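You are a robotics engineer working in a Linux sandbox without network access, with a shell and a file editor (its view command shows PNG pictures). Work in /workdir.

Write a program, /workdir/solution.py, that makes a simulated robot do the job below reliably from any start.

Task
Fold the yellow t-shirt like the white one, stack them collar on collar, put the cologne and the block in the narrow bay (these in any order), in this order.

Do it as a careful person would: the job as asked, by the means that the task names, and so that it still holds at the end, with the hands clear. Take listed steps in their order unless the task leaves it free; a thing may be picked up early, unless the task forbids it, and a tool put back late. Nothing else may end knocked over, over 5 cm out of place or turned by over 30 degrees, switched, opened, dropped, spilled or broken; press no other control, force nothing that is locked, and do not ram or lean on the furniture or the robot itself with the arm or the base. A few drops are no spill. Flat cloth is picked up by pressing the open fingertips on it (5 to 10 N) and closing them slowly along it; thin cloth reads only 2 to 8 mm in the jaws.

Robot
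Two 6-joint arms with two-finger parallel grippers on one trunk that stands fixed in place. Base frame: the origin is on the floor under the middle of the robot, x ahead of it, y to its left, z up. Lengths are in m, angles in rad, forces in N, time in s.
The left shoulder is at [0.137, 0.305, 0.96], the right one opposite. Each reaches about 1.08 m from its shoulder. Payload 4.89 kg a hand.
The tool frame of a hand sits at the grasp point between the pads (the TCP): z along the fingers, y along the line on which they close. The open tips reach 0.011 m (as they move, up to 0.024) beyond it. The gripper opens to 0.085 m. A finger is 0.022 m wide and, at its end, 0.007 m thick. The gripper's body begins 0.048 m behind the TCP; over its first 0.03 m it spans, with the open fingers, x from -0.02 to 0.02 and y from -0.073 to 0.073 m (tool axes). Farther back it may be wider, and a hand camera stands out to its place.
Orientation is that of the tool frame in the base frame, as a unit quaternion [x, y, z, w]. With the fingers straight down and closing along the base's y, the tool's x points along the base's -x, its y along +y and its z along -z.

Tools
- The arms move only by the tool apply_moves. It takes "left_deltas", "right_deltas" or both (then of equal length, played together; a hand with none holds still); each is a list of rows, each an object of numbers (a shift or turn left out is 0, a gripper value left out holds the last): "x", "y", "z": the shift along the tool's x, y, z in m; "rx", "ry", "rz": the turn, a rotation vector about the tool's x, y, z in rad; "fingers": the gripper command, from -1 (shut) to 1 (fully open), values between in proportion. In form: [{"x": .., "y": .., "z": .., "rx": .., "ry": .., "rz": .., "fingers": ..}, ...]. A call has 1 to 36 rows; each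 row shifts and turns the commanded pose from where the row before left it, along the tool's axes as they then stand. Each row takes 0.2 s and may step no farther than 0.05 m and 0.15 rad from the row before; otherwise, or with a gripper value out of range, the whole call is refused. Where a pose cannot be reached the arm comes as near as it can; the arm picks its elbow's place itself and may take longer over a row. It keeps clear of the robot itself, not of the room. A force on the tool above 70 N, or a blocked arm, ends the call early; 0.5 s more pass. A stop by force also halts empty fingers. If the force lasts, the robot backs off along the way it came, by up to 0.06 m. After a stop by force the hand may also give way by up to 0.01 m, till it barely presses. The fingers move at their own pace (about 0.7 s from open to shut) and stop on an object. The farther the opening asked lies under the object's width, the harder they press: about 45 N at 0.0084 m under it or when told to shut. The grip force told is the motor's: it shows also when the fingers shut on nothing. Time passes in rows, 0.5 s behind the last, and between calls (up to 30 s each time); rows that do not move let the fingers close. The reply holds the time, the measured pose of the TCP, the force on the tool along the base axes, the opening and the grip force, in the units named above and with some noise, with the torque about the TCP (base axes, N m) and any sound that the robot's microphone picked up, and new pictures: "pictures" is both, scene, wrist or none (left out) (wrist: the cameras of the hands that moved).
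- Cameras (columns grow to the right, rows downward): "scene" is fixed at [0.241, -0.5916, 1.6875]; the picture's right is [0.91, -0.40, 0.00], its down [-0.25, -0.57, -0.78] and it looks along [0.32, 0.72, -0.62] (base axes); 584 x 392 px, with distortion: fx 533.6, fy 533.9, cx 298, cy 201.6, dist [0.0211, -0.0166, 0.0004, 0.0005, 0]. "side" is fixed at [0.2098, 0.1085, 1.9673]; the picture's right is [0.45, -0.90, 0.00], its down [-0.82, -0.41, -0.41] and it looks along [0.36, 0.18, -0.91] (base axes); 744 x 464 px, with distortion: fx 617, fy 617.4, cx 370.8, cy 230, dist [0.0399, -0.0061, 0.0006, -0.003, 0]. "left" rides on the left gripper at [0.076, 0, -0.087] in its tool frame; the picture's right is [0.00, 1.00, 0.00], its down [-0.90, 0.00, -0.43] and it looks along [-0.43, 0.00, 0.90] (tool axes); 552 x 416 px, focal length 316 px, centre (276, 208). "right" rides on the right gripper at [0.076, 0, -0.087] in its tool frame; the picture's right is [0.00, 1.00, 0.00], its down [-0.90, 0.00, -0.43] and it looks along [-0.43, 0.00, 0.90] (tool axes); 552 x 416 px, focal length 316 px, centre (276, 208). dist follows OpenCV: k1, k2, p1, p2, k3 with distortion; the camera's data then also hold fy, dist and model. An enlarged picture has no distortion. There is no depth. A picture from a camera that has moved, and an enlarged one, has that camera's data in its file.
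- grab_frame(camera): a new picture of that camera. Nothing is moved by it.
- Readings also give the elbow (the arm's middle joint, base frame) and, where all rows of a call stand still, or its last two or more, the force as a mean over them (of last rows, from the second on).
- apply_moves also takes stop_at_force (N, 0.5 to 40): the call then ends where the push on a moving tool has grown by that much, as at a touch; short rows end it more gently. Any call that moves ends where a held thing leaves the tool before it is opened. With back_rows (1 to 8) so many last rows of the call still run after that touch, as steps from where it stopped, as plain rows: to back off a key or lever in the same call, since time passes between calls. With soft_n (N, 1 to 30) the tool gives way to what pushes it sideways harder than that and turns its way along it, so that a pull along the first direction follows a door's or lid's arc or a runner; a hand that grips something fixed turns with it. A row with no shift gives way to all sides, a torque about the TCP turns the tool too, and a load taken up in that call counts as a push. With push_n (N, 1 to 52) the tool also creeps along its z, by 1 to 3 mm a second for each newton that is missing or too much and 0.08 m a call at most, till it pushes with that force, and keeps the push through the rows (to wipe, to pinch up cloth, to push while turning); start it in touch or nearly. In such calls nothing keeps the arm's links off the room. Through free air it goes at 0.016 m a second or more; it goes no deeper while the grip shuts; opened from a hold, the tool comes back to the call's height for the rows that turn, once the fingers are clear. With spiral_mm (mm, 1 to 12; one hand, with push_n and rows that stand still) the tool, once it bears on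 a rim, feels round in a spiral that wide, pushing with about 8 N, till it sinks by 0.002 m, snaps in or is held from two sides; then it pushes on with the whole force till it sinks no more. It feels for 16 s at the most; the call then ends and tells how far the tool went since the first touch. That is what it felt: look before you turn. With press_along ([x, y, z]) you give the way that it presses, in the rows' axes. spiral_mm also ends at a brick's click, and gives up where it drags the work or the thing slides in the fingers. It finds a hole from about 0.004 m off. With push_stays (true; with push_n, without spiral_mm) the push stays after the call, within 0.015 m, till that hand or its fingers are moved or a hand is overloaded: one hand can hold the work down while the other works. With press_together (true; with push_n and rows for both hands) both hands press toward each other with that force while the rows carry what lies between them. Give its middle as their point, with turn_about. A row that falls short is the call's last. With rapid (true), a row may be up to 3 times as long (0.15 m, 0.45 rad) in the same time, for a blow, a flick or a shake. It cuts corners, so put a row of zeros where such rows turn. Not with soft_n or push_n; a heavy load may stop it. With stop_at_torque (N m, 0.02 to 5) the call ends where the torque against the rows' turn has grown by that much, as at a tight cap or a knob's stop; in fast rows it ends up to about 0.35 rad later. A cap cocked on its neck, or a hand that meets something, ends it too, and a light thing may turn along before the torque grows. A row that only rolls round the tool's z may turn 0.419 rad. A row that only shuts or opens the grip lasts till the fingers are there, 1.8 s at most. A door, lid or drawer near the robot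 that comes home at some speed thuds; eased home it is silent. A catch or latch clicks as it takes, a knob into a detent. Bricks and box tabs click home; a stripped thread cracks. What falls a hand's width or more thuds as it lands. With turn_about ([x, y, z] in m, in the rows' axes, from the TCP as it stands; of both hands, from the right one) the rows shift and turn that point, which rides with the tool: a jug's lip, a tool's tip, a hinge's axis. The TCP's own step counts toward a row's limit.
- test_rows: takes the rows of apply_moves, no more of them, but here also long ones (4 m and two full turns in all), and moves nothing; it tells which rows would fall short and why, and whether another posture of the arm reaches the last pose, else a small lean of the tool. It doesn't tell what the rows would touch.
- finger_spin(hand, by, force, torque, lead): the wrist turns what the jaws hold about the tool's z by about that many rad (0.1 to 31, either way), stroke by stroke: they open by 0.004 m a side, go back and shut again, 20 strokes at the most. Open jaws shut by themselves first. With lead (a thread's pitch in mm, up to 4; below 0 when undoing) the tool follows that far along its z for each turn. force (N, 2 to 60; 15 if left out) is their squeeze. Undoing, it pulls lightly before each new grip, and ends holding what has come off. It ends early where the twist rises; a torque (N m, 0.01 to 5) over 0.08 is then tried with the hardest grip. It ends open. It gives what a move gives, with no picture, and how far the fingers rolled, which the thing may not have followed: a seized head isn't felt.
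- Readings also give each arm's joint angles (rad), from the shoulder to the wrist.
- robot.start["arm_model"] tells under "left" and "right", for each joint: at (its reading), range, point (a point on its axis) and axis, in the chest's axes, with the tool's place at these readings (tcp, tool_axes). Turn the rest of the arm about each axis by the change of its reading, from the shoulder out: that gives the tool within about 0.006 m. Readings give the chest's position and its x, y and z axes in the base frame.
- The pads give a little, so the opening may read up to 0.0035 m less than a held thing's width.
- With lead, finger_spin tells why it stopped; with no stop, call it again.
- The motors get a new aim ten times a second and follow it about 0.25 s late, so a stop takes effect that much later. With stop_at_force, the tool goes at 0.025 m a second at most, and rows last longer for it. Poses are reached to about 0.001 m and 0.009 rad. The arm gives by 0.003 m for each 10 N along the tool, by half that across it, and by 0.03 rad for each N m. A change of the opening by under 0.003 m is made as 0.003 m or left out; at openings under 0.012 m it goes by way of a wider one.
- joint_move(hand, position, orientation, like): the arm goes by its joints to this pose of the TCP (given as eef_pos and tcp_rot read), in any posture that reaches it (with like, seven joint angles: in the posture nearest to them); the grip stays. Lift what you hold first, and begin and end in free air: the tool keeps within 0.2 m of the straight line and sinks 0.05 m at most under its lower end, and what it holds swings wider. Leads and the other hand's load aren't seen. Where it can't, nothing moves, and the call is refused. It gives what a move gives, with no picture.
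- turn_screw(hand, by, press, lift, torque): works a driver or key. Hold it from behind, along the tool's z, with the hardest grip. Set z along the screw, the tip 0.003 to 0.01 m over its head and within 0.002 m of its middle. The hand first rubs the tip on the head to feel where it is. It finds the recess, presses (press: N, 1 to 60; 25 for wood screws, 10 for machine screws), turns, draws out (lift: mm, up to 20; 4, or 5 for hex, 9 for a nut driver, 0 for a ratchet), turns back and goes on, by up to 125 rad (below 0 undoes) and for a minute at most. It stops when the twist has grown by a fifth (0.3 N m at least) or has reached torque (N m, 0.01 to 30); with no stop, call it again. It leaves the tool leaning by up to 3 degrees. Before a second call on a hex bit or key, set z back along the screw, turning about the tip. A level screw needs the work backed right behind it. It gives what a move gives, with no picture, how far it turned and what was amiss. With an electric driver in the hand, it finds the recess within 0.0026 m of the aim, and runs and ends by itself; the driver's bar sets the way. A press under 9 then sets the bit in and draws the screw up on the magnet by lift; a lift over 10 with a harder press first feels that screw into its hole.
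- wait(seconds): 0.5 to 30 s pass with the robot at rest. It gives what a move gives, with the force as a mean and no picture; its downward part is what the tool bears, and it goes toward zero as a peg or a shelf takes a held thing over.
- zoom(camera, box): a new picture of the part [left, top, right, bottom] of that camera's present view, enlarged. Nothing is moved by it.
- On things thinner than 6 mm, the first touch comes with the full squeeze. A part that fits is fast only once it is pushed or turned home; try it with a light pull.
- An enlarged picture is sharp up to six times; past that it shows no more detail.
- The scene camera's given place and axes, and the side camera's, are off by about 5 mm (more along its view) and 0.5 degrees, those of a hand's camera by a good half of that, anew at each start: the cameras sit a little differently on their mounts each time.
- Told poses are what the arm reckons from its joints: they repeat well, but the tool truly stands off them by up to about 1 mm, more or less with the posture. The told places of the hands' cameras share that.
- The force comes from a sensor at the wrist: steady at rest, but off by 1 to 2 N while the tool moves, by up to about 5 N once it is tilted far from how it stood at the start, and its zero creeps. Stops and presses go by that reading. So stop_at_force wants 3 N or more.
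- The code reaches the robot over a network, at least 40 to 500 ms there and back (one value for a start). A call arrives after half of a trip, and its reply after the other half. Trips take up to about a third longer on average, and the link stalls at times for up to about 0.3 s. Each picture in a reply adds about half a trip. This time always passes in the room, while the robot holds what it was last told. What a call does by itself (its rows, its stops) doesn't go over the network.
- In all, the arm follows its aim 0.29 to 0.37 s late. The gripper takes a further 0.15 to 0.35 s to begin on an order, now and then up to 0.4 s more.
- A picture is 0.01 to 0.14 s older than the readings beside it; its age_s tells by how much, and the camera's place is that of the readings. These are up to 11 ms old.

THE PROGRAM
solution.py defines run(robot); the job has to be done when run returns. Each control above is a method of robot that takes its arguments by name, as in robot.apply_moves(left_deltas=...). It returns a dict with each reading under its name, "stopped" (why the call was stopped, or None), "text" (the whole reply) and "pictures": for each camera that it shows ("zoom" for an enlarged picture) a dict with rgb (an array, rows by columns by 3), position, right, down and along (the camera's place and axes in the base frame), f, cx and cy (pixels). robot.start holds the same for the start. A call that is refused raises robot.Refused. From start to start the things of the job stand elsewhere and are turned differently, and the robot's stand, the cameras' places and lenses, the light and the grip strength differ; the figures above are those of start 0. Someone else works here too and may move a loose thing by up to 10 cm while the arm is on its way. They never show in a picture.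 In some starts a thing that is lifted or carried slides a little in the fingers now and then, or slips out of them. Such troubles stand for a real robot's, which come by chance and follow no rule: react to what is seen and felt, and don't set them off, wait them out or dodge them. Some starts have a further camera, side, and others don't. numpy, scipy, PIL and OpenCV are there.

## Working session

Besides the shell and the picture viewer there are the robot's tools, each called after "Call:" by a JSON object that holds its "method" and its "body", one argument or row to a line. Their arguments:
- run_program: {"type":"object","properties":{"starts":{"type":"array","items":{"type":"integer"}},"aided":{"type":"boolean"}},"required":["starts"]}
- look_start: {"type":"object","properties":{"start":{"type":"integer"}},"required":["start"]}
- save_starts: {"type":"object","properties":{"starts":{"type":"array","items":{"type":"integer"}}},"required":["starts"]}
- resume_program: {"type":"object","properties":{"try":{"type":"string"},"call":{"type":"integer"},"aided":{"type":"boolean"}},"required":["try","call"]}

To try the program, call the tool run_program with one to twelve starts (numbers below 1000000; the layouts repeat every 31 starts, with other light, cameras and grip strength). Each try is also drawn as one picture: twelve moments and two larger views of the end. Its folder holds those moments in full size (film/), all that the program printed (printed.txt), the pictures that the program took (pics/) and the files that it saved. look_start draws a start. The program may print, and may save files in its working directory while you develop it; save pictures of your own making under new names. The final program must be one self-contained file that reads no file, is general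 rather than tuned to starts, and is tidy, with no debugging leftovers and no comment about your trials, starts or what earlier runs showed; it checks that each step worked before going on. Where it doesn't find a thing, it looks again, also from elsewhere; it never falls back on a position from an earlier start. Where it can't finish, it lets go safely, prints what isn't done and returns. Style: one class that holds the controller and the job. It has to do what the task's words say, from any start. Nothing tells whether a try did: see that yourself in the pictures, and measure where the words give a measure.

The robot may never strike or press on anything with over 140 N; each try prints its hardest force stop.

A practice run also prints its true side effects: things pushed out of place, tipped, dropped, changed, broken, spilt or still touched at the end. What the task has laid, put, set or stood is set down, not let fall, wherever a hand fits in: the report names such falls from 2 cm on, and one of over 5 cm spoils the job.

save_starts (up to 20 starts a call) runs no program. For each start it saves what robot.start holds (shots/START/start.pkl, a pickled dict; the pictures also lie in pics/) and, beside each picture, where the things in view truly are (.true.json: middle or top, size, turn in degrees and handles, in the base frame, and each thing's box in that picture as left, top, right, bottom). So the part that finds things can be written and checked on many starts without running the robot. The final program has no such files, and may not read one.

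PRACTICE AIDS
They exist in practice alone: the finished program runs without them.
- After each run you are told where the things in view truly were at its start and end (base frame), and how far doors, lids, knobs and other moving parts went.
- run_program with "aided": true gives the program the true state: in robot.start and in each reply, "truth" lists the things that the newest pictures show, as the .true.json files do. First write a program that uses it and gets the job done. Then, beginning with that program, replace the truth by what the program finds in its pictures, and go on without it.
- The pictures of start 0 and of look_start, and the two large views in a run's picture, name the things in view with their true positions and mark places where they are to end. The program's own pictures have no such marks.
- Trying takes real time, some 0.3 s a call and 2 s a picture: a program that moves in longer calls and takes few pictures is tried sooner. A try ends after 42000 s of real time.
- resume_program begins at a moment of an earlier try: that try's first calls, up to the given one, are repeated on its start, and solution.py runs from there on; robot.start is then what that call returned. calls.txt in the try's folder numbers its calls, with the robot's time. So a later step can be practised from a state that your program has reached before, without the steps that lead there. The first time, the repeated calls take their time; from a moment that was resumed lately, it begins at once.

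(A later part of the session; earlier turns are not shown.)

```bash
cd /workdir; cat src/b_see.py
```

```text
    # ---------------------------------------------------------------- pictures

    @staticmethod
    def project(picture, points):
        """Pixel places of points in the base frame."""
        offset = np.asarray(points, float) - picture['position']
        depth = np.maximum(offset @ picture['along'], 1e-3)
        x, y = offset @ picture['right'] / depth, offset @ picture['down'] / depth
        if picture.get('dist') is not None:
            k1, k2, p1, p2, k3 = picture['dist']
            r2 = np.minimum(x * x + y * y, 1.0)
            gain = 1 + k1 * r2 + k2 * r2 ** 2 + k3 * r2 ** 3
            x, y = (x * gain + 2 * p1 * x * y + p2 * (r2 + 2 * x * x),
                    y * gain + p1 * (r2 + 2 * y * y) + 2 * p2 * x * y)
        pixels = np.stack([picture['cx'] + picture['f'] * x, picture['cy'] + picture.get('fy', picture['f']) * y], -1)
        return np.clip(pixels, -1e4, 1e4)

    @staticmethod
    def ray(picture, pixels):
        pixels = np.asarray(pixels, float)
        x, y = (pixels[..., 0] - picture['cx']) / picture['f'], (pixels[..., 1] - picture['cy']) / picture['f']
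        return unit(x[..., None] * picture['right'] + y[..., None] * picture['down'] + picture['along'])

    def unproject(self, picture, pixels, z):
        """Where the rays through pixels meet the level z."""
        ray = self.ray(picture, pixels)
        return (picture['position'] + ray * ((z - picture['position'][2]) / np.minimum(ray[..., 2:], -0.05)))[..., :2]

    def prepare(self, picture, camera):
        """Add to a picture the mask of the pixels that the robot does not hide."""
        picture = dict(picture)
        hidden = np.zeros(picture['rgb'].shape[:2], np.uint8)
        for hand in HANDS:
            pose = self.now(hand)
            tcp, turn = self.frame(pose)
            gap = self.width(hand) / 2
            for side in (-1, 1):
                box = [[x, side * y, z] for x, z, ys in ((0.014, 0.026 - 0.15 * gap, (gap - 0.003, gap + 0.012)),
                                                         (0.022, -0.02, (gap - 0.006, gap + 0.03)),
                                                         (0.024, -0.06, (0.0, 0.075)))
                       for y in ys for x in (x, -x)]
                pixels = self.project(picture, tcp + np.array(box) @ turn.T)
                cv2.fillConvexPoly(hidden, cv2.convexHull(pixels.astype(np.int32)), 1)
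            if hand != camera:
                for point in self.body(hand, pose):
                    depth = (point - picture['position']) @ picture['along']
                    if depth > 0.1:
                        centre = tuple(int(v) for v in self.project(picture, point))
                        cv2.circle(hidden, centre, int(picture['f'] * 0.08 / depth), 1, -1)
        picture['free'] = ~morph(hidden, cv2.MORPH_DILATE, max(1, picture['f'] / 70))
        return self.balanced(picture, camera)

    def balanced(self, picture, camera):
        """The picture with its colour cast and its brightness evened out, so that the table is mid grey."""
        if self.table:
            grid = self.grid(self.table['corner'] + self.table['size'] / 2 @ self.table['axes'], 1.4, 0.01)
            rgb, valid = self.rectify(picture, grid, self.z)
            bare = valid & (self.table_margin(grid) > 0.02) & (np.ptp(rgb, axis=-1) < 0.25 * rgb.max(-1))
            if self.tray:
                bare &= self.outside(self.tray, grid) > 0.02
            if bare.sum() > 150:
                self.gains[camera] = 128 / np.median(rgb[bare], 0)
        return dict(picture, rgb=picture['rgb'].astype(np.float32) * np.float32(self.gains.get(camera, 1.0)))

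    def snap(self, camera):
        return self.prepare(self.read(self.robot.grab_frame(camera=camera))['pictures'][camera], camera)

    @staticmethod
    def grid(centre, size, step):
        """Table places of the cells of a square map; seen from above, x runs along its columns."""
        ticks = (np.arange(int(size / step)) + 0.5) * step - size / 2
        return np.stack(np.meshgrid(centre[0] + ticks, centre[1] - ticks), -1)

    @staticmethod
    def place_of(grid, cells):
        step = grid[0, 1, 0] - grid[0, 0, 0]
        return grid[0, 0] + np.asarray(cells, float) * [step, -step]

    @staticmethod
    def cell_of(grid, places):
        step = grid[0, 1, 0] - grid[0, 0, 0]
        return (np.asarray(places) - grid[0, 0]) / [step, -step]

    def rectify(self, picture, grid, z):
        """The picture as a map of the level z, and where it is valid."""
        pixels = self.project(picture, at_height(grid, z)).astype(np.float32)
        colour = cv2.remap(picture['rgb'], pixels, None, cv2.INTER_CUBIC, borderMode=cv2.BORDER_REPLICATE)
        return colour.astype(np.float32), cv2.remap(picture['free'].astype(np.uint8), pixels, None, cv2.INTER_NEAREST) > 0

    @staticmethod
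    def coloured(rgb, colour):
        """Mask of the pixels of one of the job's colours."""
        r, g, b = np.moveaxis(cv2.GaussianBlur(rgb.astype(np.float32), (0, 0), 0.8) + 4, -1, 0)
        if colour == 'yellow':
            return (b < 0.56 * r) & (b < 0.62 * g) & (g > 0.66 * r) & (g < 1.04 * r) & (r > 40)
        if colour == 'red':
            return (g < 0.62 * r) & (b < 0.64 * r) & (b > 0.68 * g) & (r > 45)
        if colour == 'orange':
            return (g < 0.64 * r) & (b < 0.5 * r) & (r > 60)
        if colour == 'teal':
            return (r < 0.78 * g) & (b > 0.82 * g) & (b < 1.25 * g) & (g < 135)
        return (r < 0.77 * b) & (b - g > 0.44 * (g - r) + 1) & (g > 0.68 * b) & (g > r) & (b > 62)

    def blob(self, picture, colour):
        """Pixel at the middle of the largest patch of a colour, or None."""
        patch = largest(morph(self.coloured(picture['rgb'], colour) & picture['free'], cv2.MORPH_OPEN, 2))
        return np.argwhere(patch).mean(0)[::-1] if patch.sum() > 250 else None

    def view_pose(self, hand, target, height, yaw=None):
        """A reachable pose from which the hand camera looks at a table place as steeply as it can."""
        bearing = self.bearing(hand, target)
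        options = np.array([(back, tilt, h) for back in np.arange(-0.04, 0.5, 0.02)
                            for tilt in np.arange(-0.3, 1.1, 0.05) for h in height * np.array([1.0, 0.9, 0.8])])
        back, tilt, h = options.T
        off_axis = np.arctan2(back, h) - tilt - 0.445
        facing = bearing if yaw is None else yaw
        poses = np.zeros((len(options), 7))
        poses[:, 3], poses[:, 4:6], poses[:, 6] = facing, tilt[:, None] * heading(facing), OPEN
        tcp, turn = self.frame(poses)
        poses[:, :3] = at_height(target - back[:, None] * heading(facing), self.z + h) - tcp - turn @ CAMERA
        cost = abs(np.arctan2(back, h)) + 4 * abs(off_axis + 0.16) + 1.5 * (1 - h / height)
        cost[~self.feasible(hand, poses, 0.02) | (self.distance(hand, poses) < 0.3)] = np.inf
        if not np.isfinite(cost.min()):
            raise Failed('no place to look from')
        return poses[cost.argmin()]

    def nearer_hand(self, point):
        return min(HANDS, key=lambda hand: self.distance(hand, point))

    def look(self, target, height=0.5, hand=None):
        hand = hand or self.nearer_hand(target)
        self.travel({hand: self.view_pose(hand, np.asarray(target), height)})
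        return self.snap(hand)

    # ---------------------------------------------------------------- the table and what stands on it

    def on_table(self, points):
        """Coordinates along the table's front edge and from there to the wall."""
        return (np.asarray(points) - self.table['corner']) @ self.table['axes'].T

    def table_margin(self, points):
        inside = self.on_table(points)
        return np.minimum(inside, self.table['size'] - inside).min(-1)

    def fit_table(self, pictures, heap):
        """The rectangle round the heap that best holds the table's colour."""
        step = 0.005
        grid = self.grid(heap, 2.4, step)
        votes, weights = np.zeros(grid.shape[:2]), np.full(grid.shape[:2], 1e-3)
        ring = abs(length(grid - heap) - 0.19) < 0.06
        for picture in pictures:
            rgb, valid = self.rectify(picture, grid, self.z)
            wanted = np.any([self.coloured(rgb, c) for c in ('yellow', 'teal')], 0)
            logs = np.log(cv2.GaussianBlur(rgb, (0, 0), 1.0) + 4)
            tint, light = logs[..., 0] + logs[..., 1] - 2 * logs[..., 2], logs.mean(-1)
            sample = valid & ~morph(wanted, cv2.MORPH_DILATE, 3) & (ring if (ring & valid).sum() > 800 else True)
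            sample &= tint < np.percentile(tint[sample], 30) + 0.06
            like = (abs(tint - np.median(tint[sample])) < 0.11) & (abs(light - np.median(light[sample])) < 0.4)
            weight = valid * (picture['f'] / length(at_height(grid, self.z) - picture['position']) / 500) ** 2
            weight = weight * (4.0 if picture.get('dist') is None else 1.0)
            votes += weight * np.where(like | wanted, 1.0, -1.0)
            weights += weight
        score = (votes / weights - 0.15 * (weights < 2e-3)).astype(np.float32)
        middle = len(score) // 2

        def best_box(angle):
            spin = cv2.getRotationMatrix2D((middle - 0.5, middle - 0.5), -np.degrees(angle), 1)
            turned = cv2.warpAffine(score, spin, score.shape, borderValue=-0.15)
            top, bottom, left, right = middle - 20, middle + 20, middle - 20, middle + 20
            for _ in range(3):
                line = turned[top:bottom].sum(0)
                left, right = middle - 1 - np.cumsum(line[middle - 1::-1]).argmax(), middle + 1 + np.cumsum(line[middle:]).argmax()
                line = turned[:, left:right].sum(1)
                top, bottom = middle - 1 - np.cumsum(line[middle - 1::-1]).argmax(), middle + 1 + np.cumsum(line[middle:]).argmax()
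            return turned[top:bottom, left:right].sum(), angle, (left, right, top, bottom)

        angle = max(best_box(a) for a in np.radians(np.arange(-45, 45, 3)))[1]
        _, angle, (left, right, top, bottom) = max(best_box(a) for a in angle + np.radians(np.arange(-2, 2.1, 0.25)))
        axes = np.array([heading(angle), left_of(heading(angle))])
        size = np.array([right - left, bottom - top]) * step
        centre = heap + np.array([(left + right) / 2 - middle, middle - (top + bottom) / 2]) * step @ axes
        if size[1] > size[0]:
            axes, size = axes[::-1], size[::-1]
        back = axes[1] * np.sign(axes[1] @ centre)
        axes = np.array([-left_of(back), back])
        self.table = dict(corner=centre - size / 2 @ axes, axes=axes, size=size)

    def fit_rectangle(self, grid, mask):
        """Centre, long direction and (length, width) of the smallest rectangle round a mask."""
        corners = self.place_of(grid, cv2.boxPoints(cv2.minAreaRect(np.argwhere(mask)[:, ::-1].astype(np.float32))))
        sides = sorted([corners[1] - corners[0], corners[2] - corners[1]], key=length, reverse=True)
        return dict(centre=corners.mean(0), along=unit(sides[0]), size=length(np.array(sides)))

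    @staticmethod
    def within(box, points):
        """Coordinates of points along and across a rectangle, from its centre."""
        return (np.asarray(points) - box['centre']) @ np.array([box['along'], left_of(box['along'])]).T

    def outside(self, box, points):
        """Distance of points from a rectangle, negative within it."""
        over = abs(self.within(box, points)) - box['size'] / 2
        return length(np.maximum(over, 0)) + np.minimum(over.max(-1), 0)

    def fit_tray(self, picture, near):
        """Find the tray and its narrow bay; false if the picture does not show all of it."""
        grid = self.grid(near, 0.8, 0.001)
        rgb, valid = self.rectify(picture, grid, self.z + TRAY_HEIGHT)
        teal = largest(morph(self.coloured(rgb, 'teal') & valid, cv2.MORPH_OPEN, 4))
        if teal.sum() < 15000:
            return False
        tray = self.fit_rectangle(grid, teal)
        inner = self.outside(tray, grid) < 0
        if (inner & ~valid).sum() > 0.06 * inner.sum() or abs(tray['size'][0] / tray['size'][1] - 1.47) > 0.12:
            self.tray = self.tray or tray
            return False
        along, across = np.moveaxis(self.within(tray, grid), -1, 0)
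        if along[teal].mean() > 0:
            tray['along'], along = -tray['along'], -along
        strip = teal & (abs(across) < 0.4 * tray['size'][1])
        ticks = np.round((along[strip] + tray['size'][0] / 2) * 1000).astype(int).clip(0)
        profile = np.bincount(ticks, rgb[strip].sum(-1)) / np.maximum(np.bincount(ticks), 1)
        ridge = ndimage.gaussian_filter1d(profile, 1) - ndimage.median_filter(profile, 15)
        divider = (60 + ridge[60:100].argmax()) / 1000
        if self.pile:
            self.pile = self.with_tray(self.pile, tray['centre'], angle_of(tray['along']) - angle_of(self.tray['along']))
        self.tray = tray
        self.bay = dict(centre=tray['centre'] + tray['along'] * (divider - tray['size'][0]) / 2,
                        along=left_of(tray['along']), size=np.array([tray['size'][1] - 0.006, divider - 0.004]))
        return True

    def fit_pile(self, picture):
        """Find the folded white shirt in the tray; its direction 'along' points to its collar."""
        grid = self.grid(self.tray['centre'], 0.5, 0.001)
        rgb, valid = self.rectify(picture, grid, self.z + PILE_HEIGHT)
        inner = (self.outside(self.tray, grid) < -0.008) & valid
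        bright = inner & (rgb[..., 0] > 0.88 * rgb[..., 1]) & (rgb[..., 0] > 0.55 * np.percentile(rgb[inner][:, 0], 90))
        shirt = ndimage.binary_fill_holes(largest(morph(bright, cv2.MORPH_OPEN, 3)))
        if shirt.sum() < 20000:
            return False
        pile = self.fit_rectangle(grid, shirt)
        along = self.within(pile, grid[shirt])[:, 0]
        rim = pile['size'][0] / 2 - 0.02
        if (along > rim).sum() > (along < -rim).sum():
            pile['along'] = -pile['along']
        self.pile = dict(pile, size=pile['size'] + 0.008)     # its rounded rim is too dark to be seen
        return True

    def silhouette(self, picture, base, rings, axis=UP, count=16, yaw=0.0):
        """Outline in a picture of a solid that is given by its rings (radius, distance from the base)."""
        sideways = np.eye(3)[:2] if axis[2] else np.array([np.cross(axis, UP), UP])
        rim = heading(yaw + (np.arange(count) + 0.5) * 2 * np.pi / count) @ sideways
        points = np.concatenate([base + distance * axis + radius * rim for radius, distance in rings])
        return cv2.convexHull(self.project(picture, points).astype(np.float32))

    @staticmethod
    def overlap(one, other):
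        """The share of two convex outlines that they have in common."""
        common = cv2.intersectConvexConvex(one, other)[0]
        return common / max(cv2.contourArea(one) + cv2.contourArea(other) - common, 1e-6)

    def match_outline(self, pixels, model, place, yaws):
        """(quality, place, yaw) for which a model's outline best matches that of some pixels."""
        hull, fits = cv2.convexHull(pixels.astype(np.float32)), []
        for start in at_height(np.tile(place, (len(yaws), 1)), yaws):
            simplex = start + np.vstack([np.zeros(3), np.diag([0.006, 0.006, 0.25])])
            fits.append(optimize.minimize(lambda v: -self.overlap(hull, model(v[:2], v[2])), start, method='Nelder-Mead',
                                          options=dict(initial_simplex=simplex, xatol=3e-3, fatol=2e-3)))
        fit = min(fits, key=lambda fit: fit.fun)
        return -fit.fun, fit.x[:2], fit.x[2]

    def fit_block(self, picture, pixels, z):
        """The cube that best explains red pixels."""
        rings = [((BLOCK_SIDE - 0.002) / 2 ** 0.5, height) for height in (0.001, BLOCK_SIDE)]
        quality, place, yaw = self.match_outline(
            pixels, lambda place, yaw: self.silhouette(picture, at_height(place, z), rings, UP, 4, yaw),
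            self.unproject(picture, pixels.mean(0), z + 0.028), [0.0, 0.52, 1.05])
        return dict(quality=quality, place=place, yaw=yaw, lying=False)

    def bottle_match(self, picture, pixels, base, axis):
        """How well a bottle that is placed so explains blue pixels; where its label may be, either will do."""
        expected = np.zeros(picture['free'].shape, np.uint8)
        parts = [([(BOTTLE_RADIUS, 0.002), (BOTTLE_RADIUS, LABEL[0])], 2), ([(BOTTLE_RADIUS, height) for height in LABEL], 1),
                 ([(BOTTLE_RADIUS, LABEL[1]), *BOTTLE[1:]], 2), (CAP, 0)]
        for rings, kind in parts[::1 if axis @ (picture['position'] - base) > BOTTLE_MIDDLE else -1]:
            cv2.fillConvexPoly(expected, np.round(self.silhouette(picture, base, rings, axis) * 16).astype(np.int32), kind, shift=4)
        found = expected[pixels[:, 1], pixels[:, 0]]
        return (found == 2).sum() / (((expected == 2) & picture['free']).sum() + (found == 0).sum() + 1)

    def fit_standing(self, picture, pixels, z):
        """The place of the standing bottle that best explains blue pixels."""
        place = self.unproject(picture, pixels.mean(0), z + 0.05)
        for _ in range(3):
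            anchor = self.project(picture, at_height(place, z + 0.06))
            half = int(0.075 * picture['f'] / length(at_height(place, z + 0.06) - picture['position']))
            origin = np.round(anchor) - half
            weights = np.zeros((2 * half + 1,) * 2, np.float32)
            for rings, weight in ((BOTTLE, 1.4), (BOTTLE[1:], 2.0), (CAP, 0.0)):
                outline = self.silhouette(picture, at_height(place, z), rings) - origin
                cv2.fillConvexPoly(weights, np.round(outline * 16).astype(np.int32), weight, shift=4)
            blue = np.zeros_like(weights)
            inside = (pixels - origin)[(abs(pixels - origin - half) <= half).all(1)].astype(int)
            blue[inside[:, 1], inside[:, 0]] = 1
            score = cv2.GaussianBlur(cv2.filter2D(blue, -1, weights, borderType=cv2.BORDER_CONSTANT), (0, 0), 1.0)
            shift = np.array(np.unravel_index(score.argmax(), score.shape))[::-1] - half
            place = self.unproject(picture, anchor + shift, z + 0.06)
        return place

    def fit_cologne(self, picture, pixels, z):
        """The bottle, standing or lying, that best explains blue pixels; a lying one's yaw points to the cap."""
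        def lying(place, yaw):
            return at_height(place - BOTTLE_MIDDLE * heading(yaw), z + BOTTLE_RADIUS), at_height(heading(yaw), 0.0)

        def outline(place, yaw):
            base, axis = lying(place, yaw)
            return self.silhouette(picture, base, BOTTLE, axis)

        place = self.fit_standing(picture, pixels, z)
        fits = [dict(quality=self.bottle_match(picture, pixels, at_height(place, z), UP), place=place, yaw=0.0, lying=False)]
        places = self.unproject(picture, pixels, z + BOTTLE_RADIUS)
        along = angle_of(np.linalg.eigh(np.cov(places.T))[1][:, 1])
        for guess in (along, along + np.pi):
            _, place, yaw = self.match_outline(pixels, outline, places.mean(0), [guess])
            fits.append(dict(quality=self.bottle_match(picture, pixels, *lying(place, yaw)), place=place, yaw=yaw, lying=True))
        return max(fits, key=lambda fit: fit['quality'])

    def fit_thing(self, name, picture):
        """Place and turn of the block or the cologne if a picture shows it well, else None."""
        mask = self.coloured(picture['rgb'], 'red' if name == 'block' else 'blue') & picture['free']
        scale = picture['f'] / (picture['position'][2] - self.z)
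        mask = morph(mask, cv2.MORPH_OPEN, scale * 0.0008)
        count, labels = cv2.connectedComponents(morph(mask, cv2.MORPH_DILATE, scale * (0.012 if name == 'block' else 0.03)).astype(np.uint8))
        labels[~mask] = 0
        fits = []
        for label in 1 + np.argsort(-np.bincount(labels.ravel(), minlength=count)[1:])[:6]:
            pixels = np.argwhere(labels == label)[:, ::-1]
            if not (0.008 * scale) ** 2 < len(pixels) < (0.12 * scale) ** 2:
                continue
            place = self.unproject(picture, pixels.mean(0), self.z + 0.03)
            whole = (pixels.min(0) > 1).all() and (pixels.max(0) < np.array(mask.shape[::-1]) - 2).all()
            in_tray = self.outside(self.tray, place) < 0
            solid = len(pixels) > 0.93 * cv2.contourArea(cv2.convexHull(pixels.astype(np.float32)))
            printed = name == 'block' and (solid or self.outside(self.pile, place) < -0.01)
            if whole and not printed and (in_tray or self.table_margin(place) > -0.02):
                z = self.z + TRAY_FLOOR * in_tray
                fits.append((self.fit_block if name == 'block' else self.fit_cologne)(picture, pixels, z))
        return max((fit for fit in fits if fit['quality'] > (0.62 if name == 'block' else 0.45)), key=lambda fit: fit['quality'], default=None)
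```

```bash
cd /workdir; cat src/d_cloth.py
```

```text
    # ---------------------------------------------------------------- seeing the shirt

    def see_shirt(self):
        """A map of the yellow shirt from above, pieced together from as many views as it takes."""
        hand, z = self.nearer_hand(self.shirt_at), self.z + LEVELS[self.shape]
        picture = first = self.look(self.shirt_at, 0.52, hand)
        if self.blob(picture, 'yellow') is None:
            self.shirt_at = self.unproject(*self.search('yellow', [self.snap('scene')]), z)
            picture, hand = self.look(self.shirt_at, 0.52), self.nearer_hand(self.shirt_at)
        grid = self.grid(self.shirt_at, 0.9, MAP_STEP)
        rgb, valid = self.rectify(picture, grid, z)
        for _ in range(4):
            mask = self.shirt_mask(rgb, valid)
            if not mask.any():
                raise Failed('the yellow t-shirt is out of sight')
            more, seen = self.rectify(self.enlarged(hand, picture, at_height(grid[mask][::20], z)), grid, z)
            rgb[seen] = more[seen]
            cut = morph(mask, cv2.MORPH_DILATE, 4) & ~valid
            if cut.sum() < 40:
                break
            picture = self.look(grid[largest(cut)].mean(0), 0.52, hand)
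            more, seen = self.rectify(picture, grid, z)
            rgb[seen & ~valid] = more[seen & ~valid]
            valid |= seen
        view = self.describe(grid, rgb, self.shirt_mask(rgb, valid))
        self.shirt_at, self.shirt_outline = grid[view['mask']].mean(0), view['outline'][::4]
        return dict(view, picture=first)

    def describe(self, grid, rgb, mask):
        """The map with the shirt's outline (anticlockwise, a point every 2 mm), stitched edges, creases and print."""
        rim = max(cv2.findContours(mask.astype(np.uint8), cv2.RETR_EXTERNAL, cv2.CHAIN_APPROX_NONE)[0], key=len)
        rim = ndimage.gaussian_filter1d(self.place_of(grid, rim[:, 0]), 2, axis=0, mode='wrap')
        if (left_of(rim) * np.roll(rim, -1, 0)).sum() < 0:
            rim = rim[::-1]
        run = np.concatenate([[0], np.cumsum(length(np.diff(rim, axis=0)))])
        outline = np.stack([np.interp(np.arange(0, run[-1], 0.002), run, rim[:, k]) for k in (0, 1)], -1)
        inward = left_of(unit(np.roll(outline, -5, 0) - np.roll(outline, 5, 0)))
        light = np.log(np.maximum(rgb[..., :2].sum(-1), 0) + 8)
        depths = np.arange(0.002, 0.0215, 0.001)
        places = (outline[:, None, None] + depths[:, None, None] * inward[:, None, None]
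                  + np.linspace(-0.006, 0.006, 7)[:, None] * left_of(inward)[:, None, None])
        profile = self.sample(grid, light, places).mean(-1)
        groove = np.minimum(profile[:, :-6], profile[:, 6:]) - profile[:, 3:-3]
        groove = ndimage.maximum_filter1d(groove, 3, axis=1)
        groove = ndimage.median_filter(groove, (11, 1), mode='wrap')
        red = cv2.GaussianBlur(np.log(np.maximum(rgb[..., 0], 0) + 8), (0, 0), 1.3)
        shade = cv2.morphologyEx(red, cv2.MORPH_BLACKHAT, disc(9)) * morph(mask, cv2.MORPH_ERODE, 5)
        beyond = (ndimage.distance_transform_edt(~mask) - ndimage.distance_transform_edt(mask)) * MAP_STEP
        printed = self.coloured(rgb, 'orange') & morph(mask, cv2.MORPH_ERODE, 4)
        sun = largest(morph(printed, cv2.MORPH_OPEN, 8))
        whole = sun.any() and ndimage.distance_transform_edt(sun).max() > 18
        return dict(grid=grid, rgb=rgb, mask=mask, outline=outline, inward=inward, groove=groove, shade=shade, beyond=beyond,
                    face_up=printed.sum() > 120, print=grid[sun].mean(0) if whole else None)

    def sample(self, grid, image, places):
        cells = self.cell_of(grid, places)
        return ndimage.map_coordinates(image, [cells[..., 1], cells[..., 0]], order=1, mode='nearest')

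    def shirt_mask(self, rgb, valid):
        yellow = morph(self.coloured(rgb, 'yellow') & valid, cv2.MORPH_OPEN, 2)
        yellow |= self.coloured(rgb, 'orange') & valid & morph(yellow, cv2.MORPH_CLOSE, 25)
        return ndimage.binary_fill_holes(largest(morph(yellow, cv2.MORPH_CLOSE, 1)))

    def enlarged(self, hand, picture, points):
        """An enlarged picture of the part of a hand's view that holds some points."""
        pixels, size = self.project(picture, points), np.array(picture['rgb'].shape[1::-1])
        box = np.concatenate([np.clip(pixels.min(0) - 12, 0, size - 40), np.clip(pixels.max(0) + 12, 40, size)])
        return self.prepare(self.robot.zoom(camera=hand, box=[int(v) for v in box])['pictures']['zoom'], hand)

    @staticmethod
    def corners(view):
        """The outline's corners; those of hem and cuffs have most merit, being square, smooth and stitched along a straight edge."""
        outline, steps = view['outline'], np.arange(1, 41)
        back, ahead = (unit(np.roll(outline, shift, 0) - outline) for shift in (12, -12))
        turn = wrap(angle_of(ahead) - angle_of(-back))
        creases, found = view['grid'][view['shade'] > 0.2], []
        for i in np.flatnonzero((turn == ndimage.maximum_filter1d(turn, 21, mode='wrap')) & (turn > 0.65)):
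            sides = []
            for sign, edge in ((-1, back[i]), (1, ahead[i])):
                index = (i + sign * steps) % len(outline)
                points, groove = outline[index] - outline[index[4]], np.median(view['groove'][index[4:20]], 0)
                straight = np.cumprod(abs(points[4:] @ left_of(unit(points[17]))) < 0.004 + 0.00012 * steps[4:]).mean()
                row = 5 + groove[5:11].argmax()
                others = np.where(abs(np.arange(len(groove)) - row) > 3, groove, 0).max()
                goes_on = np.median(view['groove'][index[20:], row - 1:row + 2], 0).max()
                sides.append((np.clip(groove[row] / 0.06, 0, 1) * (0.35 + 0.65 * straight) + 5 * np.clip(goes_on, 0, 0.05) * straight
                              - 8 * np.clip(others - 0.02, 0, 0.04), sign, edge))
            stitching, _, edge = max(sides)
            rough = min((length(creases - outline[i]) < 0.04).sum() / 150, 0.7)
            found.append(dict(point=outline[i], place=outline[i] + 0.022 * unit(back[i] + ahead[i]), edge=edge,
                              merit=stitching - 0.5 * abs(turn[i] - 1.65) - 0.7 * rough))
        return found

    @staticmethod
    def pattern(shape):
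        """Points round one of the shirt's shapes, with inward normals, edge names and sides."""
        rows, (half, names) = [], SHAPES[shape]
        for side in (1, -1):
            for name, a, b in zip(names, half * [1, side], half[1:] * [1, side]):
                count = int(round(length(b - a) / 0.008))
                rows += [(a + (b - a) * (i + 0.5) / count, -side * left_of(unit(b - a)), name, side) for i in range(count)]
        return [np.array(column) for column in zip(*rows)]

    def fit_pattern(self, view, shape='flat'):
        """Lay a shape over the part of the shirt that matches it best, and tell which edges lie in place."""
        points, normals, names, sides = self.pattern(shape)
        stitched = np.isin(names, ('hem', 'cuff', 'collar'))
        weights = np.where(stitched, 1.6, 1.0)
        outline, inward, marked = view['outline'], view['inward'], view['groove'].max(1) > STITCH
        low = outline.min(0) - 0.6
        guesses = []
        for angle in np.radians(np.arange(0, 360, 5)):
            axes = np.array([heading(angle), left_of(heading(angle))])
            i, k = np.nonzero((normals @ axes @ inward[::4].T > 0.975) & (stitched[:, None] == marked[::4]))
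            cells = ((outline[::4][k] - (points[i] - [0.25, 0]) @ axes - low) / 0.012).astype(int)
            votes = np.zeros((180, 180))
            np.add.at(votes, tuple(cells.T), weights[i])
            votes = ndimage.uniform_filter(votes, 2)
            if view['print'] is not None:
                cell = np.round((view['print'] - (PRINT - [0.25, 0]) @ axes - low) / 0.012).astype(int)
                votes[cell[0] - 2:cell[0] + 3, cell[1] - 2:cell[1] + 3] *= 1.5
            peak = np.unravel_index(votes.argmax(), votes.shape)
            guesses.append((votes[peak], angle, low + np.array(peak) * 0.012 - 0.25 * axes[0]))
        tree = spatial.cKDTree(np.hstack([outline, 0.02 * inward]))
        inner = view['grid'][::10, ::10][view['mask'][::10, ::10]]
        hull = np.concatenate([points[sides == 1], points[sides == -1][::-1]]).astype(np.float32)
        fits = []
        for _, angle, origin in sorted(guesses, key=lambda guess: -guess[0])[:14]:
            for reach in (0.025, 0.02, 0.016, 0.014, 0.014, 0.014):
                axes = np.array([heading(angle), left_of(heading(angle))])
                placed, facing = origin + points @ axes, normals @ axes
                miss, nearest = tree.query(np.hstack([placed, 0.02 * facing]))
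                agree = np.where(marked[nearest] == stitched, 1.0, 0.35)
                pull = weights * agree * np.maximum(1 - (miss / reach) ** 2, 0)
                slopes = np.column_stack([facing, (left_of(placed - placed.mean(0)) * facing).sum(1)])
                gaps = ((outline[nearest] - placed) * facing).sum(1)
                if view['print'] is not None:
                    sun = origin + PRINT @ axes
                    slopes = np.vstack([slopes, np.column_stack([np.eye(2), left_of(sun - placed.mean(0))])])
                    gaps = np.append(gaps, view['print'] - sun)
                    pull = np.append(pull, [12 * max(1 - (length(gaps[-2:]) / 0.04) ** 2, 0)] * 2)
                weighted = slopes.T * pull * np.where(np.arange(len(pull)) < len(points), 1, 5)
                step = np.linalg.solve(weighted @ slopes + np.diag([0.3, 0.3, 0.005]), weighted @ gaps)
                origin, angle = origin + step[:2] + step[2] * left_of(origin - placed.mean(0)), angle + step[2]
            stray = sum(cv2.pointPolygonTest(hull, tuple(map(float, p)), True) < -0.015 for p in (inner - origin) @ axes.T)
            in_place = {(name, side): np.mean(((miss < 0.018) & (marked[nearest] | ~stitched))[(names == name) & (sides == side)])
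                        for name, side in set(zip(names, sides))}
            fits.append(dict(score=(pull.sum() - 0.12 * stray) / weights.sum(), shape=shape, origin=origin, axes=axes, in_place=in_place))
        return max(fits, key=lambda fit: fit['score'])

    @staticmethod
    def in_shirt(fit, points):
        """Coordinates from the hem to the collar and across."""
        return (points - fit['origin']) @ fit['axes'].T

    def shortfall(self, view, fit, *edges):
        """How far the cloth stops short of some edges of a fitted shape."""
        points, _, names, _ = self.pattern(fit['shape'])
        return np.percentile(self.sample(view['grid'], view['beyond'], fit['origin'] + points[np.isin(names, edges)] @ fit['axes']), 92)

    def creased(self, view, fit, along, across, depth=0.15):
        """Area in square centimetres of the shadows of creases within a part of the shirt."""
        places = self.in_shirt(fit, view['grid'][view['shade'] > depth])
        return ((places[:, 0] > along[0]) & (places[:, 0] < along[1]) & (abs(places[:, 1]) < across)).sum() * MAP_STEP ** 2 * 1e4

    # ---------------------------------------------------------------- handling cloth

    def pinch_pose(self, hand, place, across=None, opening=0.036, strictness=1.0, turn=0.0, beside=None, level=0.0):
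        """(cost, pose) for pinching cloth, if possible with the jaws closing along 'across'."""
        yaws = (0.0 if across is None else angle_of(across)) + np.radians(np.arange(0, 360, 7.5))
        poses = self.upright_poses(hand, place, self.z + level + 0.002, yaws, np.arange(-0.6, 0.76, 0.05), opening).reshape(-1, 7)
        room, rolled = self.clearance(poses), poses[:, 3] - self.neutral(hand, place)
        cost = 0.6 * length(poses[:, 4:6]) + 0.1 * abs(rolled)
        cost += 30 * np.maximum(0.015 - room, 0)
        if across is not None:
            cost += strictness * 2 * np.arcsin(np.minimum(abs(heading(poses[:, 3]) @ unit(across)), 1)) ** 2
        good = self.feasible(hand, poses, 0.005) & (room >= 0.003) & (abs(rolled + turn) < MOST_ROLL)
        if beside and good.any():
            cost[good] += 40 * np.maximum(0.01 - self.arm_gap({**beside, hand: poses[good]}), 0)
        cost[~good] = np.inf
        return cost.min(), poses[cost.argmin()]

    def contact(self, pose, opening):
        """The pose with this opening, raised or lowered so that its lowest fingertip is at the pose's height."""
        facing = heading(pose[3])
        rise = 0.011 * abs(pose[4:6] @ facing) + (opening / 2 + 0.004) * abs(pose[4:6] @ left_of(facing))
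        return self.shifted(pose, [0, 0, 0.9 * rise - 1.6 * opening ** 2], opening=opening)

    def pinch(self, poses, thickness=0.008):
        """Press the open fingertips on the cloth and close them along it; true if all hands hold cloth."""
        above = {hand: self.contact(self.shifted(pose, z=self.z + thickness + 0.002), pose[6]) for hand, pose in poses.items()}
        if not self.travel(above, max(0.1, thickness + 0.05)):
            return False
        for hand in poses:
            self.touch_down(hand, thickness + 0.01)
        down = {hand: self.now(hand) for hand in poses}
        for _ in range(3):
            parts = [part for part in (0.65, 0.3, 0.0) if not part or part * 0.036 < min(map(self.width, poses))]
            if not self.move({hand: [self.shifted(down[hand], [0, 0, 1.6 * (1 - part ** 2) * pose[6] ** 2 - 0.0015], opening=pose[6] * part)
                                     for part in parts] for hand, pose in poses.items()}, rest=2):
                break
        return all(self.holds_cloth(hand) for hand in poses)

    def holds_cloth(self, hand):
        return 0.0008 < self.width(hand) < 0.018

    def release(self, hands, opening=0.04):
        """Open the jaws where they stand, which spreads the pinched pleat again, and lift the hands."""
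        paths = {}
        for hand in hands:
            pose = self.now(hand)
            pose[2] -= self.contact(pose, 0.0)[2] - pose[2]
            paths[hand] = [self.contact(pose, opening * part) for part in (0.5, 1.0)]
            paths[hand] += [paths[hand][-1]] + [self.shifted(paths[hand][-1], [0, 0, rise]) for rise in (0.015, 0.09)]
        self.move(paths)

    def trailing(self, poses, way, most=0.5):
        """The poses with the fingers pointing back against a way of travel, as far as the arms allow."""
        for amount in np.linspace(most, 0, 6):
            result, beyond = {}, {}
            for hand, pose in poses.items():
                trials = np.repeat([pose], 6, 0)
                trials[:, 4:6] = -way * np.linspace(amount, 0, 6)[:, None]
                leans = np.nan_to_num(self.leaned(hand, trials + np.pad(0.02 * way, (0, 5))), nan=9)
                result[hand] = self.contact(self.within_reach(hand, trials[np.argmin(leans + np.linspace(0, amount, 6))]), 0.0)
                beyond[hand] = self.shifted(result[hand], 0.03 * way)
            if len(poses) == 1 or self.arm_gap(beyond) > 0.01:
                break
        return result

    def slip_off(self, hands, way, wipe=0.03):
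        """Let go of a fold and stroke on over it, so that the pinched pleat lies down in the direction of travel."""
        paths = {}
        for hand in hands:
            pose = self.shifted(self.now(hand), opening=0.026)
            pose[2] += max(self.contact(pose, 0.026)[2] - self.contact(pose, 0.0)[2], 0)
            paths[hand] = [pose] * 3 + [self.shifted(pose, [*(wipe * way), rise]) for rise in (0.0, 0.02, 0.08)]
        self.move(paths, speed=0.15)

    def put_down(self):
        """Lay down whatever the hands still hold of the shirt, and let go."""
        holders = [hand for hand in HANDS if self.opening[hand] < 0.001 and self.holds_cloth(hand)]
        high = [hand for hand in holders if self.now(hand)[2] > self.z + 0.08]
        if len(high) == 2:
            self.move({hand: [self.within_reach(hand, self.shifted(self.now(hand), z=self.z + 0.07))] for hand in high}, speed=0.15)
        if len(high) == 1:
            self.release([other_than(high[0])])
            self.go_home([other_than(high[0])])
            self.trail_down(high[0])
        else:
            self.release(HANDS)

    def trail_down(self, hand):
        """Lift the shirt with one hand and lay it down drawn out, so that both hands reach its ends."""
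        plan, start = self.plan_lay(CORNER_HOLD), self.shifted(self.now(hand), opening=0.0)
        last = plan[hand][1]
        line = np.linspace(plan[other_than(hand)][1], last, 8)
        first = line[(self.distance(hand, line) < 1.0).argmax()]
        way = [(start[:2], LONGEST + 0.06), (first, LONGEST + 0.06), (first, LONGEST - 0.08), (last, 0.08), (last, 0.03)]
        rolled = start[3] - self.neutral(hand, start)
        self.shirt_at, self.shape = (first + last) / 2, 'flat'
        self.move({hand: [self.within_reach(hand, self.pose(hand, at_height(place, self.z + height), self.neutral(hand, place) + rolled, opening=0.0))
                          for place, height in way]}, speed=0.2)
        self.release([hand])

    def take_off_tray(self, view):
        """Lift the shirt out of the tray by a place near its rim, well away from the tray's walls."""
        places = view['grid'][::8, ::8][view['beyond'][::8, ::8] < -0.018]
        places = places[(self.outside(self.pile, places) < -0.02) | (self.outside(self.tray, places) > 0.035)]
        if not len(places):
            raise Failed('the shirt lies across the tray and cannot be taken')
        reach = np.min([self.distance(hand, places) for hand in HANDS], 0)
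        place = places[((places - self.shirt_at) @ heading(2.4 * self.moves) - 3 * np.maximum(reach - 0.92, 0)).argmax()]
        hand, pose = self.best_pinch(place, None, level=TRAY_HEIGHT + 0.006)
        self.note('taking the shirt out of the tray again')
        if self.pinch({hand: pose}, STACK_HEIGHT + 0.015):
            self.trail_down(hand)
        else:
            self.release([hand])

    def best_pinch(self, place, across, also=(), **options):
        """(hand, pose) of the easier pinch at a place, among the hands that reach the further places as well."""
        plans = []
        for hand in HANDS:
            cost, pose = self.pinch_pose(hand, place, across, **options)
            cost += sum(10 * max(self.distance(hand, other) - 1.0, 0) for other in also) + self.distance(hand, place)
            plans.append((cost, hand, pose))
        cost, hand, pose = min(plans, key=lambda plan: plan[0])
        if not np.isfinite(cost):
            raise Failed('a part of the shirt is out of reach')
        return hand, pose

    def drag(self, place, goal, thickness=0.016, height=0.025):
        """Pull the cloth at a place across the table to the goal."""
        hand, pose = self.best_pinch(place, left_of(goal - place), [goal], strictness=0.3)
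        if self.pinch({hand: pose}, thickness):
            shut = self.shifted(self.now(hand), opening=0.0)
            end = self.within_reach(hand, self.pose(hand, at_height(goal, self.z + 0.004), pose[3], opening=0.0))
            self.move({hand: [self.shifted(shut, z=self.z + height), self.shifted(end, z=self.z + height),
                              self.contact(end, 0.0)]}, speed=0.18)
            self.shirt_at = self.shirt_at + goal - place
        self.release([hand])

    def bring_within_reach(self, view, places, reach=0.99):
        """Pull the whole shirt by its leading edge until each hand can reach its place of it."""
        shifts = self.grid((0.0, 0.0), 0.9, 0.015).reshape(-1, 2)
        moved = view['outline'][::8] + shifts[:, None]
        cost = length(shifts) + 4 * np.maximum(-0.02 - self.table_margin(moved).min(1), 0)
        cost += 4 * np.maximum(0.02 - self.outside(self.tray, moved).min(1), 0)
        for thing in self.things.values():
            cost += 4 * np.maximum(0.06 - length(moved - thing['place']).min(1), 0)
        for hand, place in places.items():
            cost += 5 * np.maximum(self.distance(hand, place + shifts) - reach, 0)
        shift = shifts[cost.argmin()]
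        offsets, way = view['outline'] - self.shirt_at, unit(shift)
        leading = np.where(self.table_margin(view['outline'] + shift) > 0, offsets @ way - abs(offsets @ left_of(way)), -1)
        place = view['outline'][leading.argmax()] + 0.022 * view['inward'][leading.argmax()]
        self.note('pulling the shirt within reach of both hands')
        self.drag(place, place + shift + 0.015 * way, 0.03)

    def pair_reach(self, one, other):
        """How far the arms must reach to take one of two places each without crossing."""
        return np.min([np.maximum(self.distance('left', a), self.distance('right', b))
                       + np.maximum(0.2 - unit(a - b) @ self.baseline, 0) * length(a - b) for a, b in ((one, other), (other, one))], 0)

    def likely_gap(self, places):
        """Room between the arms with the fingertips at these places and the hands leaning as they usually do."""
        poses = {}
        for hand, sign in zip(HANDS, (1, -1)):
            height, bearing = places[hand][..., 2:] - self.z, self.bearing(hand, places[hand])[..., None]
            lean = np.clip(0.3 + 3 * (self.distance(hand, places[hand])[..., None] - 0.8), 0, 0.7 + 2 * height)
            inward = sign * unit(places['right'][..., :2] - places['left'][..., :2])
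            poses[hand] = np.concatenate([places[hand], angle_of(inward)[..., None],
                                          lean * heading(bearing[..., 0]) + np.minimum(height, 0.15) * inward, 0 * bearing], -1)
        return self.arm_gap(poses)

    def plan_lay(self, hold, side=None, span=None):
        """Where two hands best lay down a hanging shirt; side tells to which side of their line it comes to lie."""
        span, travel = span or hold['span'], hold['hang']
        half = np.array(hold['half'])
        shape = np.concatenate([half, half[::-1] * [1, -1]])
        rim = [np.linspace(a, b, 4)[:-1] for a, b in zip(shape, np.roll(shape, -1, 0))]
        shape = np.concatenate(rim + [(shape + shape.mean(0)) / 2, [shape.mean(0)]])
        trunk = np.clip(shape, [-1, -0.15], [1, 0.15])
        ends = self.grid(self.table['corner'] + self.table['size'] / 2 @ self.table['axes'], 1.4, 0.015).reshape(-1, 2)
        ends = ends[(self.table_margin(ends) > 0) & (self.outside(self.tray, ends) > 0.02)
                    & (np.maximum(*(self.distance(hand, ends) for hand in HANDS)) < 1.25)]
        plans, stands = [], self.stacking_stands() if hold is HALF_HOLD else None
        for angle in np.radians(np.arange(0, 360, 5)):
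            axes = np.array([heading(angle), left_of(heading(angle))])
            for sign in (side,) if side else (1, -1):
                across = {'left': sign * axes[1], 'right': -sign * axes[1]}
                if across['left'] @ self.baseline < 0.1:
                    continue
                last = {hand: ends + across[hand] * span / 2 for hand in HANDS}
                first = {hand: last[hand] - travel * axes[0] for hand in HANDS}
                slack = np.min([np.minimum(1.05 - self.distance(hand, last[hand]), 1.085 - self.distance(hand, first[hand]))
                                for hand in HANDS], 0)
                keep = np.flatnonzero(slack > -0.12)
                if not len(keep):
                    continue
                cover = ends[keep, None] + shape @ axes
                limits = [slack[keep], self.table_margin(cover).min(1) + 0.03, self.outside(self.tray, cover).min(1),
                          self.table_margin(ends[keep, None] + trunk @ axes).min(1) - 0.005,
                          1.04 - np.minimum(*(self.distance(hand, cover) for hand in HANDS)).max(1)]
                limits += [self.table['size'][1] - 0.07 - self.on_table(points[hand][keep])[:, 1]
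                           for points in (first, last) for hand in HANDS]
                pairs = [[ends[keep] + place @ axes for place in pair] for pair in np.array(hold['next'])]
                if hold is HALF_HOLD:
                    limits += self.stacking_limits(pairs, cover, -axes[0], stands)
                else:
                    limits.append(hold['reach'] - np.min([self.pair_reach(*pair) for pair in pairs], 0))
                limits += [length(cover - thing['place']).min(1) - 0.045 for thing in self.things.values()]
                worst = np.min(limits, 0)
                best = np.argsort(-worst)[:12]
                stations = {hand: np.linspace(at_height(first[hand][keep[best]], self.z + travel),
                                              at_height(last[hand][keep[best]], self.z), 4) for hand in HANDS}
                worst = np.minimum(worst[best], self.likely_gap(stations).min(0) - 0.02)
                i, k = best[worst.argmax()], keep[best[worst.argmax()]]
                plans.append(dict(slack=worst.max(), side=sign, along=axes[0], cover=cover[i],
                                  **{hand: (first[hand][k], last[hand][k]) for hand in HANDS}))
        if not plans:
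            raise Failed('there is no room to spread the shirt')
        plan = max(plans, key=lambda plan: plan['slack'])
        for _ in range(10):
            back = {hand: plan[hand][0] - 0.01 * plan['along'] for hand in HANDS}
            if all(0.42 < self.distance(hand, back[hand]) < 1.08 and self.outside(self.tray, back[hand]) > 0.05
                   and self.on_table(back[hand])[1] < self.table['size'][1] - 0.07 for hand in HANDS):
                plan.update({hand: (back[hand], plan[hand][1]) for hand in HANDS})
        return plan

    def line_of(self, left, right):
        """Direction from the right hand's place to the left one's, counted on from that of the shoulders."""
        return angle_of(self.baseline) + wrap(angle_of(left[:2] - right[:2]) - angle_of(self.baseline))

    def take_hold(self, poses, thickness=0.008):
        """Pinch the cloth with both hands and raise it a little; the middle, direction and width of the hold."""
        if not self.pinch(poses, thickness):
            raise Slipped
        left, right = (poses[hand][:2] for hand in HANDS)
        self.twist = {hand: poses[hand][3] - self.line_of(left, right) for hand in HANDS}
        return (left + right) / 2, self.line_of(left, right), length(left - right)

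    def between(self, middle, line, width, height):
        """Both hands' poses for a hold of this width; they turn with the line between them."""
        poses = {}
        for hand, sign in zip(HANDS, (1, -1)):
            pose = self.pose(hand, at_height(middle + sign * width / 2 * heading(line), self.z + height), 0.0, opening=0.0)
            neutral = self.neutral(hand, pose)
            pose[3] = neutral + np.clip(self.twist[hand] + line - neutral, -MOST_ROLL, MOST_ROLL)
            pose[4:6] = -sign * min(height, 0.15) * heading(line)
            poses[hand] = self.within_reach(hand, pose)
        return poses

    def raised(self, rise):
        return {hand: self.shifted(self.now(hand), [0, 0, rise]) for hand in HANDS}

    def play(self, *stages, **options):
        """Carry the cloth through stages, each with a pose for both hands."""
        stop = self.move({hand: [stage[hand] for stage in stages] for hand in HANDS}, **options)
        if stop and ('left the tool' in stop or 'stop_at_force' not in options) or not all(map(self.holds_cloth, HANDS)):
            raise Slipped

    def pull_taut(self, stages, middle, line, width, longest, height):
        """Go through stages to a hold, and widen that until the cloth is taut; the width at which it is just so."""
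        taut, loose = (self.between(middle, line, span, height) for span in (longest, width))
        for hand in HANDS:
            loose[hand][3:6] = taut[hand][3:6]
        self.play(*stages, loose)
        self.play({hand: self.shifted(self.now(hand), taut[hand][:3] - loose[hand][:3]) for hand in HANDS}, stop_at_force=3.0)
        return length(self.now('left')[:2] - self.now('right')[:2]) - 0.012

    def spread(self, poses, hold, side=None, thickness=0.008):
        """Lift the shirt with both hands, pull it taut between them and lay it down flat."""
        plan = self.plan_lay(hold, side)
        start, line, span = self.take_hold(poses, thickness)
        self.shape = 'flat'
        over, top = np.mean([plan[hand] for hand in HANDS], (0, 1)), hold['hang'] + 0.02
        direction, span = self.line_of(plan['left'][0], plan['right'][0]), min(span - 0.015, hold['span'])
        lifting = [self.raised(0.03), self.between(0.6 * start + 0.4 * over, 0.75 * line + 0.25 * direction, span, 0.55 * top)]
        span = self.pull_taut(lifting, over, direction, span, hold['longest'], top)
        self.note('the shirt hangs %.2f m wide' % span)
        if abs(span - hold['span']) > 0.025:
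            plan = self.plan_lay(hold, plan['side'], span)
            direction = self.line_of(plan['left'][0], plan['right'][0])
        first, last = np.mean([plan[hand] for hand in HANDS], 0)
        way = length(last - first)
        stages = [self.between(last - left * plan['along'], direction, span, height)
                  for left, height in [(way, top), (0.78 * way, 0.8 * top), *hold['finish']]]
        self.shirt_at, self.let_go_at = plan['cover'][-1], [plan[hand][1] for hand in HANDS]
        if hold is HALF_HOLD:
            self.play(*stages, self.trailing(self.between(last, direction, span, 0.01), plan['along']))
            self.slip_off(HANDS, plan['along'])
            self.shape = 'halved'
        else:
            self.play(*stages, {hand: self.contact(pose, 0.0) for hand, pose in self.between(last, direction, span, 0.003).items()})
            self.release(HANDS)
```

```bash
cd /workdir; cat src/e_open.py
```

```text
    # ---------------------------------------------------------------- opening the shirt out

    def pinch_pair(self, places, directions, strictness, turns=(0.0, 0.0)):
        """(cost, poses) for pinching at the left and at the right hand's place; no poses if that cannot be done."""
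        poses, costs = {}, {}
        for hand, place, across, turn in 2 * list(zip(HANDS, places, directions, turns)):
            others = {other: pose for other, pose in poses.items() if other != hand and np.isfinite(costs[other])}
            costs[hand], poses[hand] = self.pinch_pose(hand, place, across, strictness=strictness, turn=turn, beside=others)
        cost = sum(min(costs[hand], 3 + 10 * max(self.distance(hand, place) - 1.0, 0)) for hand, place in zip(HANDS, places))
        uncrossed = unit(places[0] - places[1]) @ self.baseline
        good = np.isfinite(sum(costs.values())) and self.arm_gap(poses) > -0.005 and uncrossed > -0.3
        return cost - 1.5 * uncrossed + 100 * (uncrossed <= -0.3) + 2 * (not good), poses if good else None

    def share_out(self, places, directions, strictness=0.3):
        """Which hand takes which of two places: (place for each hand, pose for each hand or None if out of reach)."""
        (_, poses), order = min(((self.pinch_pair(places[::order], directions[::order], strictness), order) for order in (1, -1)),
                                key=lambda plan: plan[0][0])
        return dict(zip(HANDS, places[::order])), poses

    def hang_by(self, view, places, directions, hold, lead, thickness=0.008, strictness=0.3):
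        """Hang the shirt by two places and lay it down with the part that now lies toward 'lead' in front.

        True if that was done; false if the places first had to be pulled within reach.
        """
        mine, poses = self.share_out(places, directions, strictness)
        if poses is None:
            self.bring_within_reach(view, mine)
            return False
        self.spread(poses, hold, 1 if left_of(lead) @ (mine['left'] - mine['right']) > 0 else -1, thickness)
        return True

    def shake_out(self, view):
        """Hang the shirt by two promising corners, others than last time; if that keeps failing, by one alone."""
        corners, failures = self.corners(view), len(list(itertools.takewhile('corners'.__eq__, self.holds[::-1])))
        merits = [corner['merit'] + 1.5 * length(corner['point'] - self.shirt_at) + 0.1 * failures * np.sin(2.4 * self.moves * (i + 1))
                  - 0.4 * bool(failures) * any(length(corner['place'] - place) < 0.05 for place in self.let_go_at)
                  for i, corner in enumerate(corners)]
        pairs = [(merits[i] + merits[k] + 3 * min(apart, 0.3), i, k) for i, k in itertools.combinations(range(len(corners)), 2)
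                 for apart in [length(corners[i]['place'] - corners[k]['place'])] if apart > 0.125]
        if failures >= 3 or not pairs:
            self.holds.append('one corner')
            self.draw_out(view)
            return False
        places, edges = zip(*((corners[i]['place'], corners[i]['edge']) for i in max(pairs)[1:]))
        flip = not (view['face_up'] and view['mask'].sum() * MAP_STEP ** 2 > 0.06)
        self.note('hanging the shirt by two corners')
        return self.hang_by(view, places, edges, CORNER_HOLD, (np.mean(places, 0) - self.shirt_at) * (-1 if flip else 1), 0.016)

    def edge_grip(self, view, point, inset=0.013):
        """A place just inside the outline next to a point, and the outline's direction there."""
        i = length(view['outline'] - point).argmin()
        return view['outline'][i] + inset * view['inward'][i], left_of(view['inward'][i])

    def shoulder_grip(self, view, fit, side):
        """A place on a shoulder, as far out as the cloth lies smooth, and the edge's direction there."""
        creases, options = view['grid'][view['shade'] > 0.22], []
        for across in np.linspace(0.15, 0.09, 5):
            point = fit['origin'] + [np.interp(across, PATTERN[6:3:-1, 1], PATTERN[6:3:-1, 0]), side * across] @ fit['axes']
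            place, edge = self.edge_grip(view, point)
            rough = min((length(creases - place) < 0.025).sum(), 150)
            options.append((rough / 3000 + 0.4 * (0.15 - across) + 0.5 * length(place - point), place, edge))
        return min(options, key=lambda option: option[0])[1:]

    def hang_by_shoulders(self, view, fit):
        """Hang the shirt by its shoulders and lay it down on its back."""
        places, edges = zip(*(self.shoulder_grip(view, fit, side) for side in (1, -1)))
        span = length(places[0] - places[1])
        along = np.interp(span / 2, PATTERN[6:3:-1, 1], PATTERN[6:3:-1, 0])
        hold = dict(SHOULDER_HOLD, span=span - 0.005, hang=along - 0.005, half=(PATTERN[1:7] - [along - 0.012, 0])[::-1])
        self.note('hanging the shirt by its shoulders')
        return self.hang_by(view, places, edges, hold, fit['axes'][0] * (1 if view['face_up'] else -1))

    def hang_by_hem(self, view, fit):
        """Hang the shirt by its hem, which lets the shoulders fall open, and lay it down on its back."""
        places, edges = zip(*(self.edge_grip(view, fit['origin'] + across * fit['axes'][1]) for across in (0.127, -0.127)))
        self.note('hanging the shirt by its hem')
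        return self.hang_by(view, places, edges, HEM_HOLD, fit['axes'][0] * (-1 if view['face_up'] else 1))

    def worst(self, **faults):
        name = max(faults, key=faults.get)
        self.note('the shirt is %s; its worst fault (%s) is %.1f times the allowance' % (self.shape, name, faults[name]))
        return faults[name]

    def flat_flaw(self, view, fit):
        """The worst fault of the spread shirt, as a multiple of what may be left when it is folded."""
        if view['print'] is None or fit['score'] < 0.33:
            return np.inf
        return self.worst(top=self.shortfall(view, fit, 'collar', 'shoulder') / 0.028, sides=self.shortfall(view, fit, 'side') / 0.012,
                          hem=self.shortfall(view, fit, 'hem') / 0.024, chest=self.creased(view, fit, (0.19, 0.355), 0.09) / 3.0,
                          waist=self.creased(view, fit, (0.03, 0.2), 0.13, 0.22) / 7.5)

    def open_further(self, view, fit):
        """Hang the shirt by shoulders and hem in turn where these lie in place, else by two corners."""
        usable = dict(shoulders=fit['score'] > 0.21 and self.shortfall(view, fit, 'collar', 'shoulder') < 0.07,
                      hem=fit['score'] > 0.26 and min(fit['in_place']['hem', side] for side in (1, -1)) >= 0.6)
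        choices = ('hem', 'shoulders') if view['face_up'] and self.holds[-1:] == ['shoulders'] else ('shoulders', 'hem')
        hold = next((hold for hold in choices if usable[hold] and self.holds[-2:] != [hold] * 2), 'corners')
        try:
            done = (self.shake_out(view) if hold == 'corners' else
                    self.hang_by_hem(view, fit) if hold == 'hem' else self.hang_by_shoulders(view, fit))
        except Slipped:
            self.holds.append(hold)
            raise
        self.holds += [hold] * done
```

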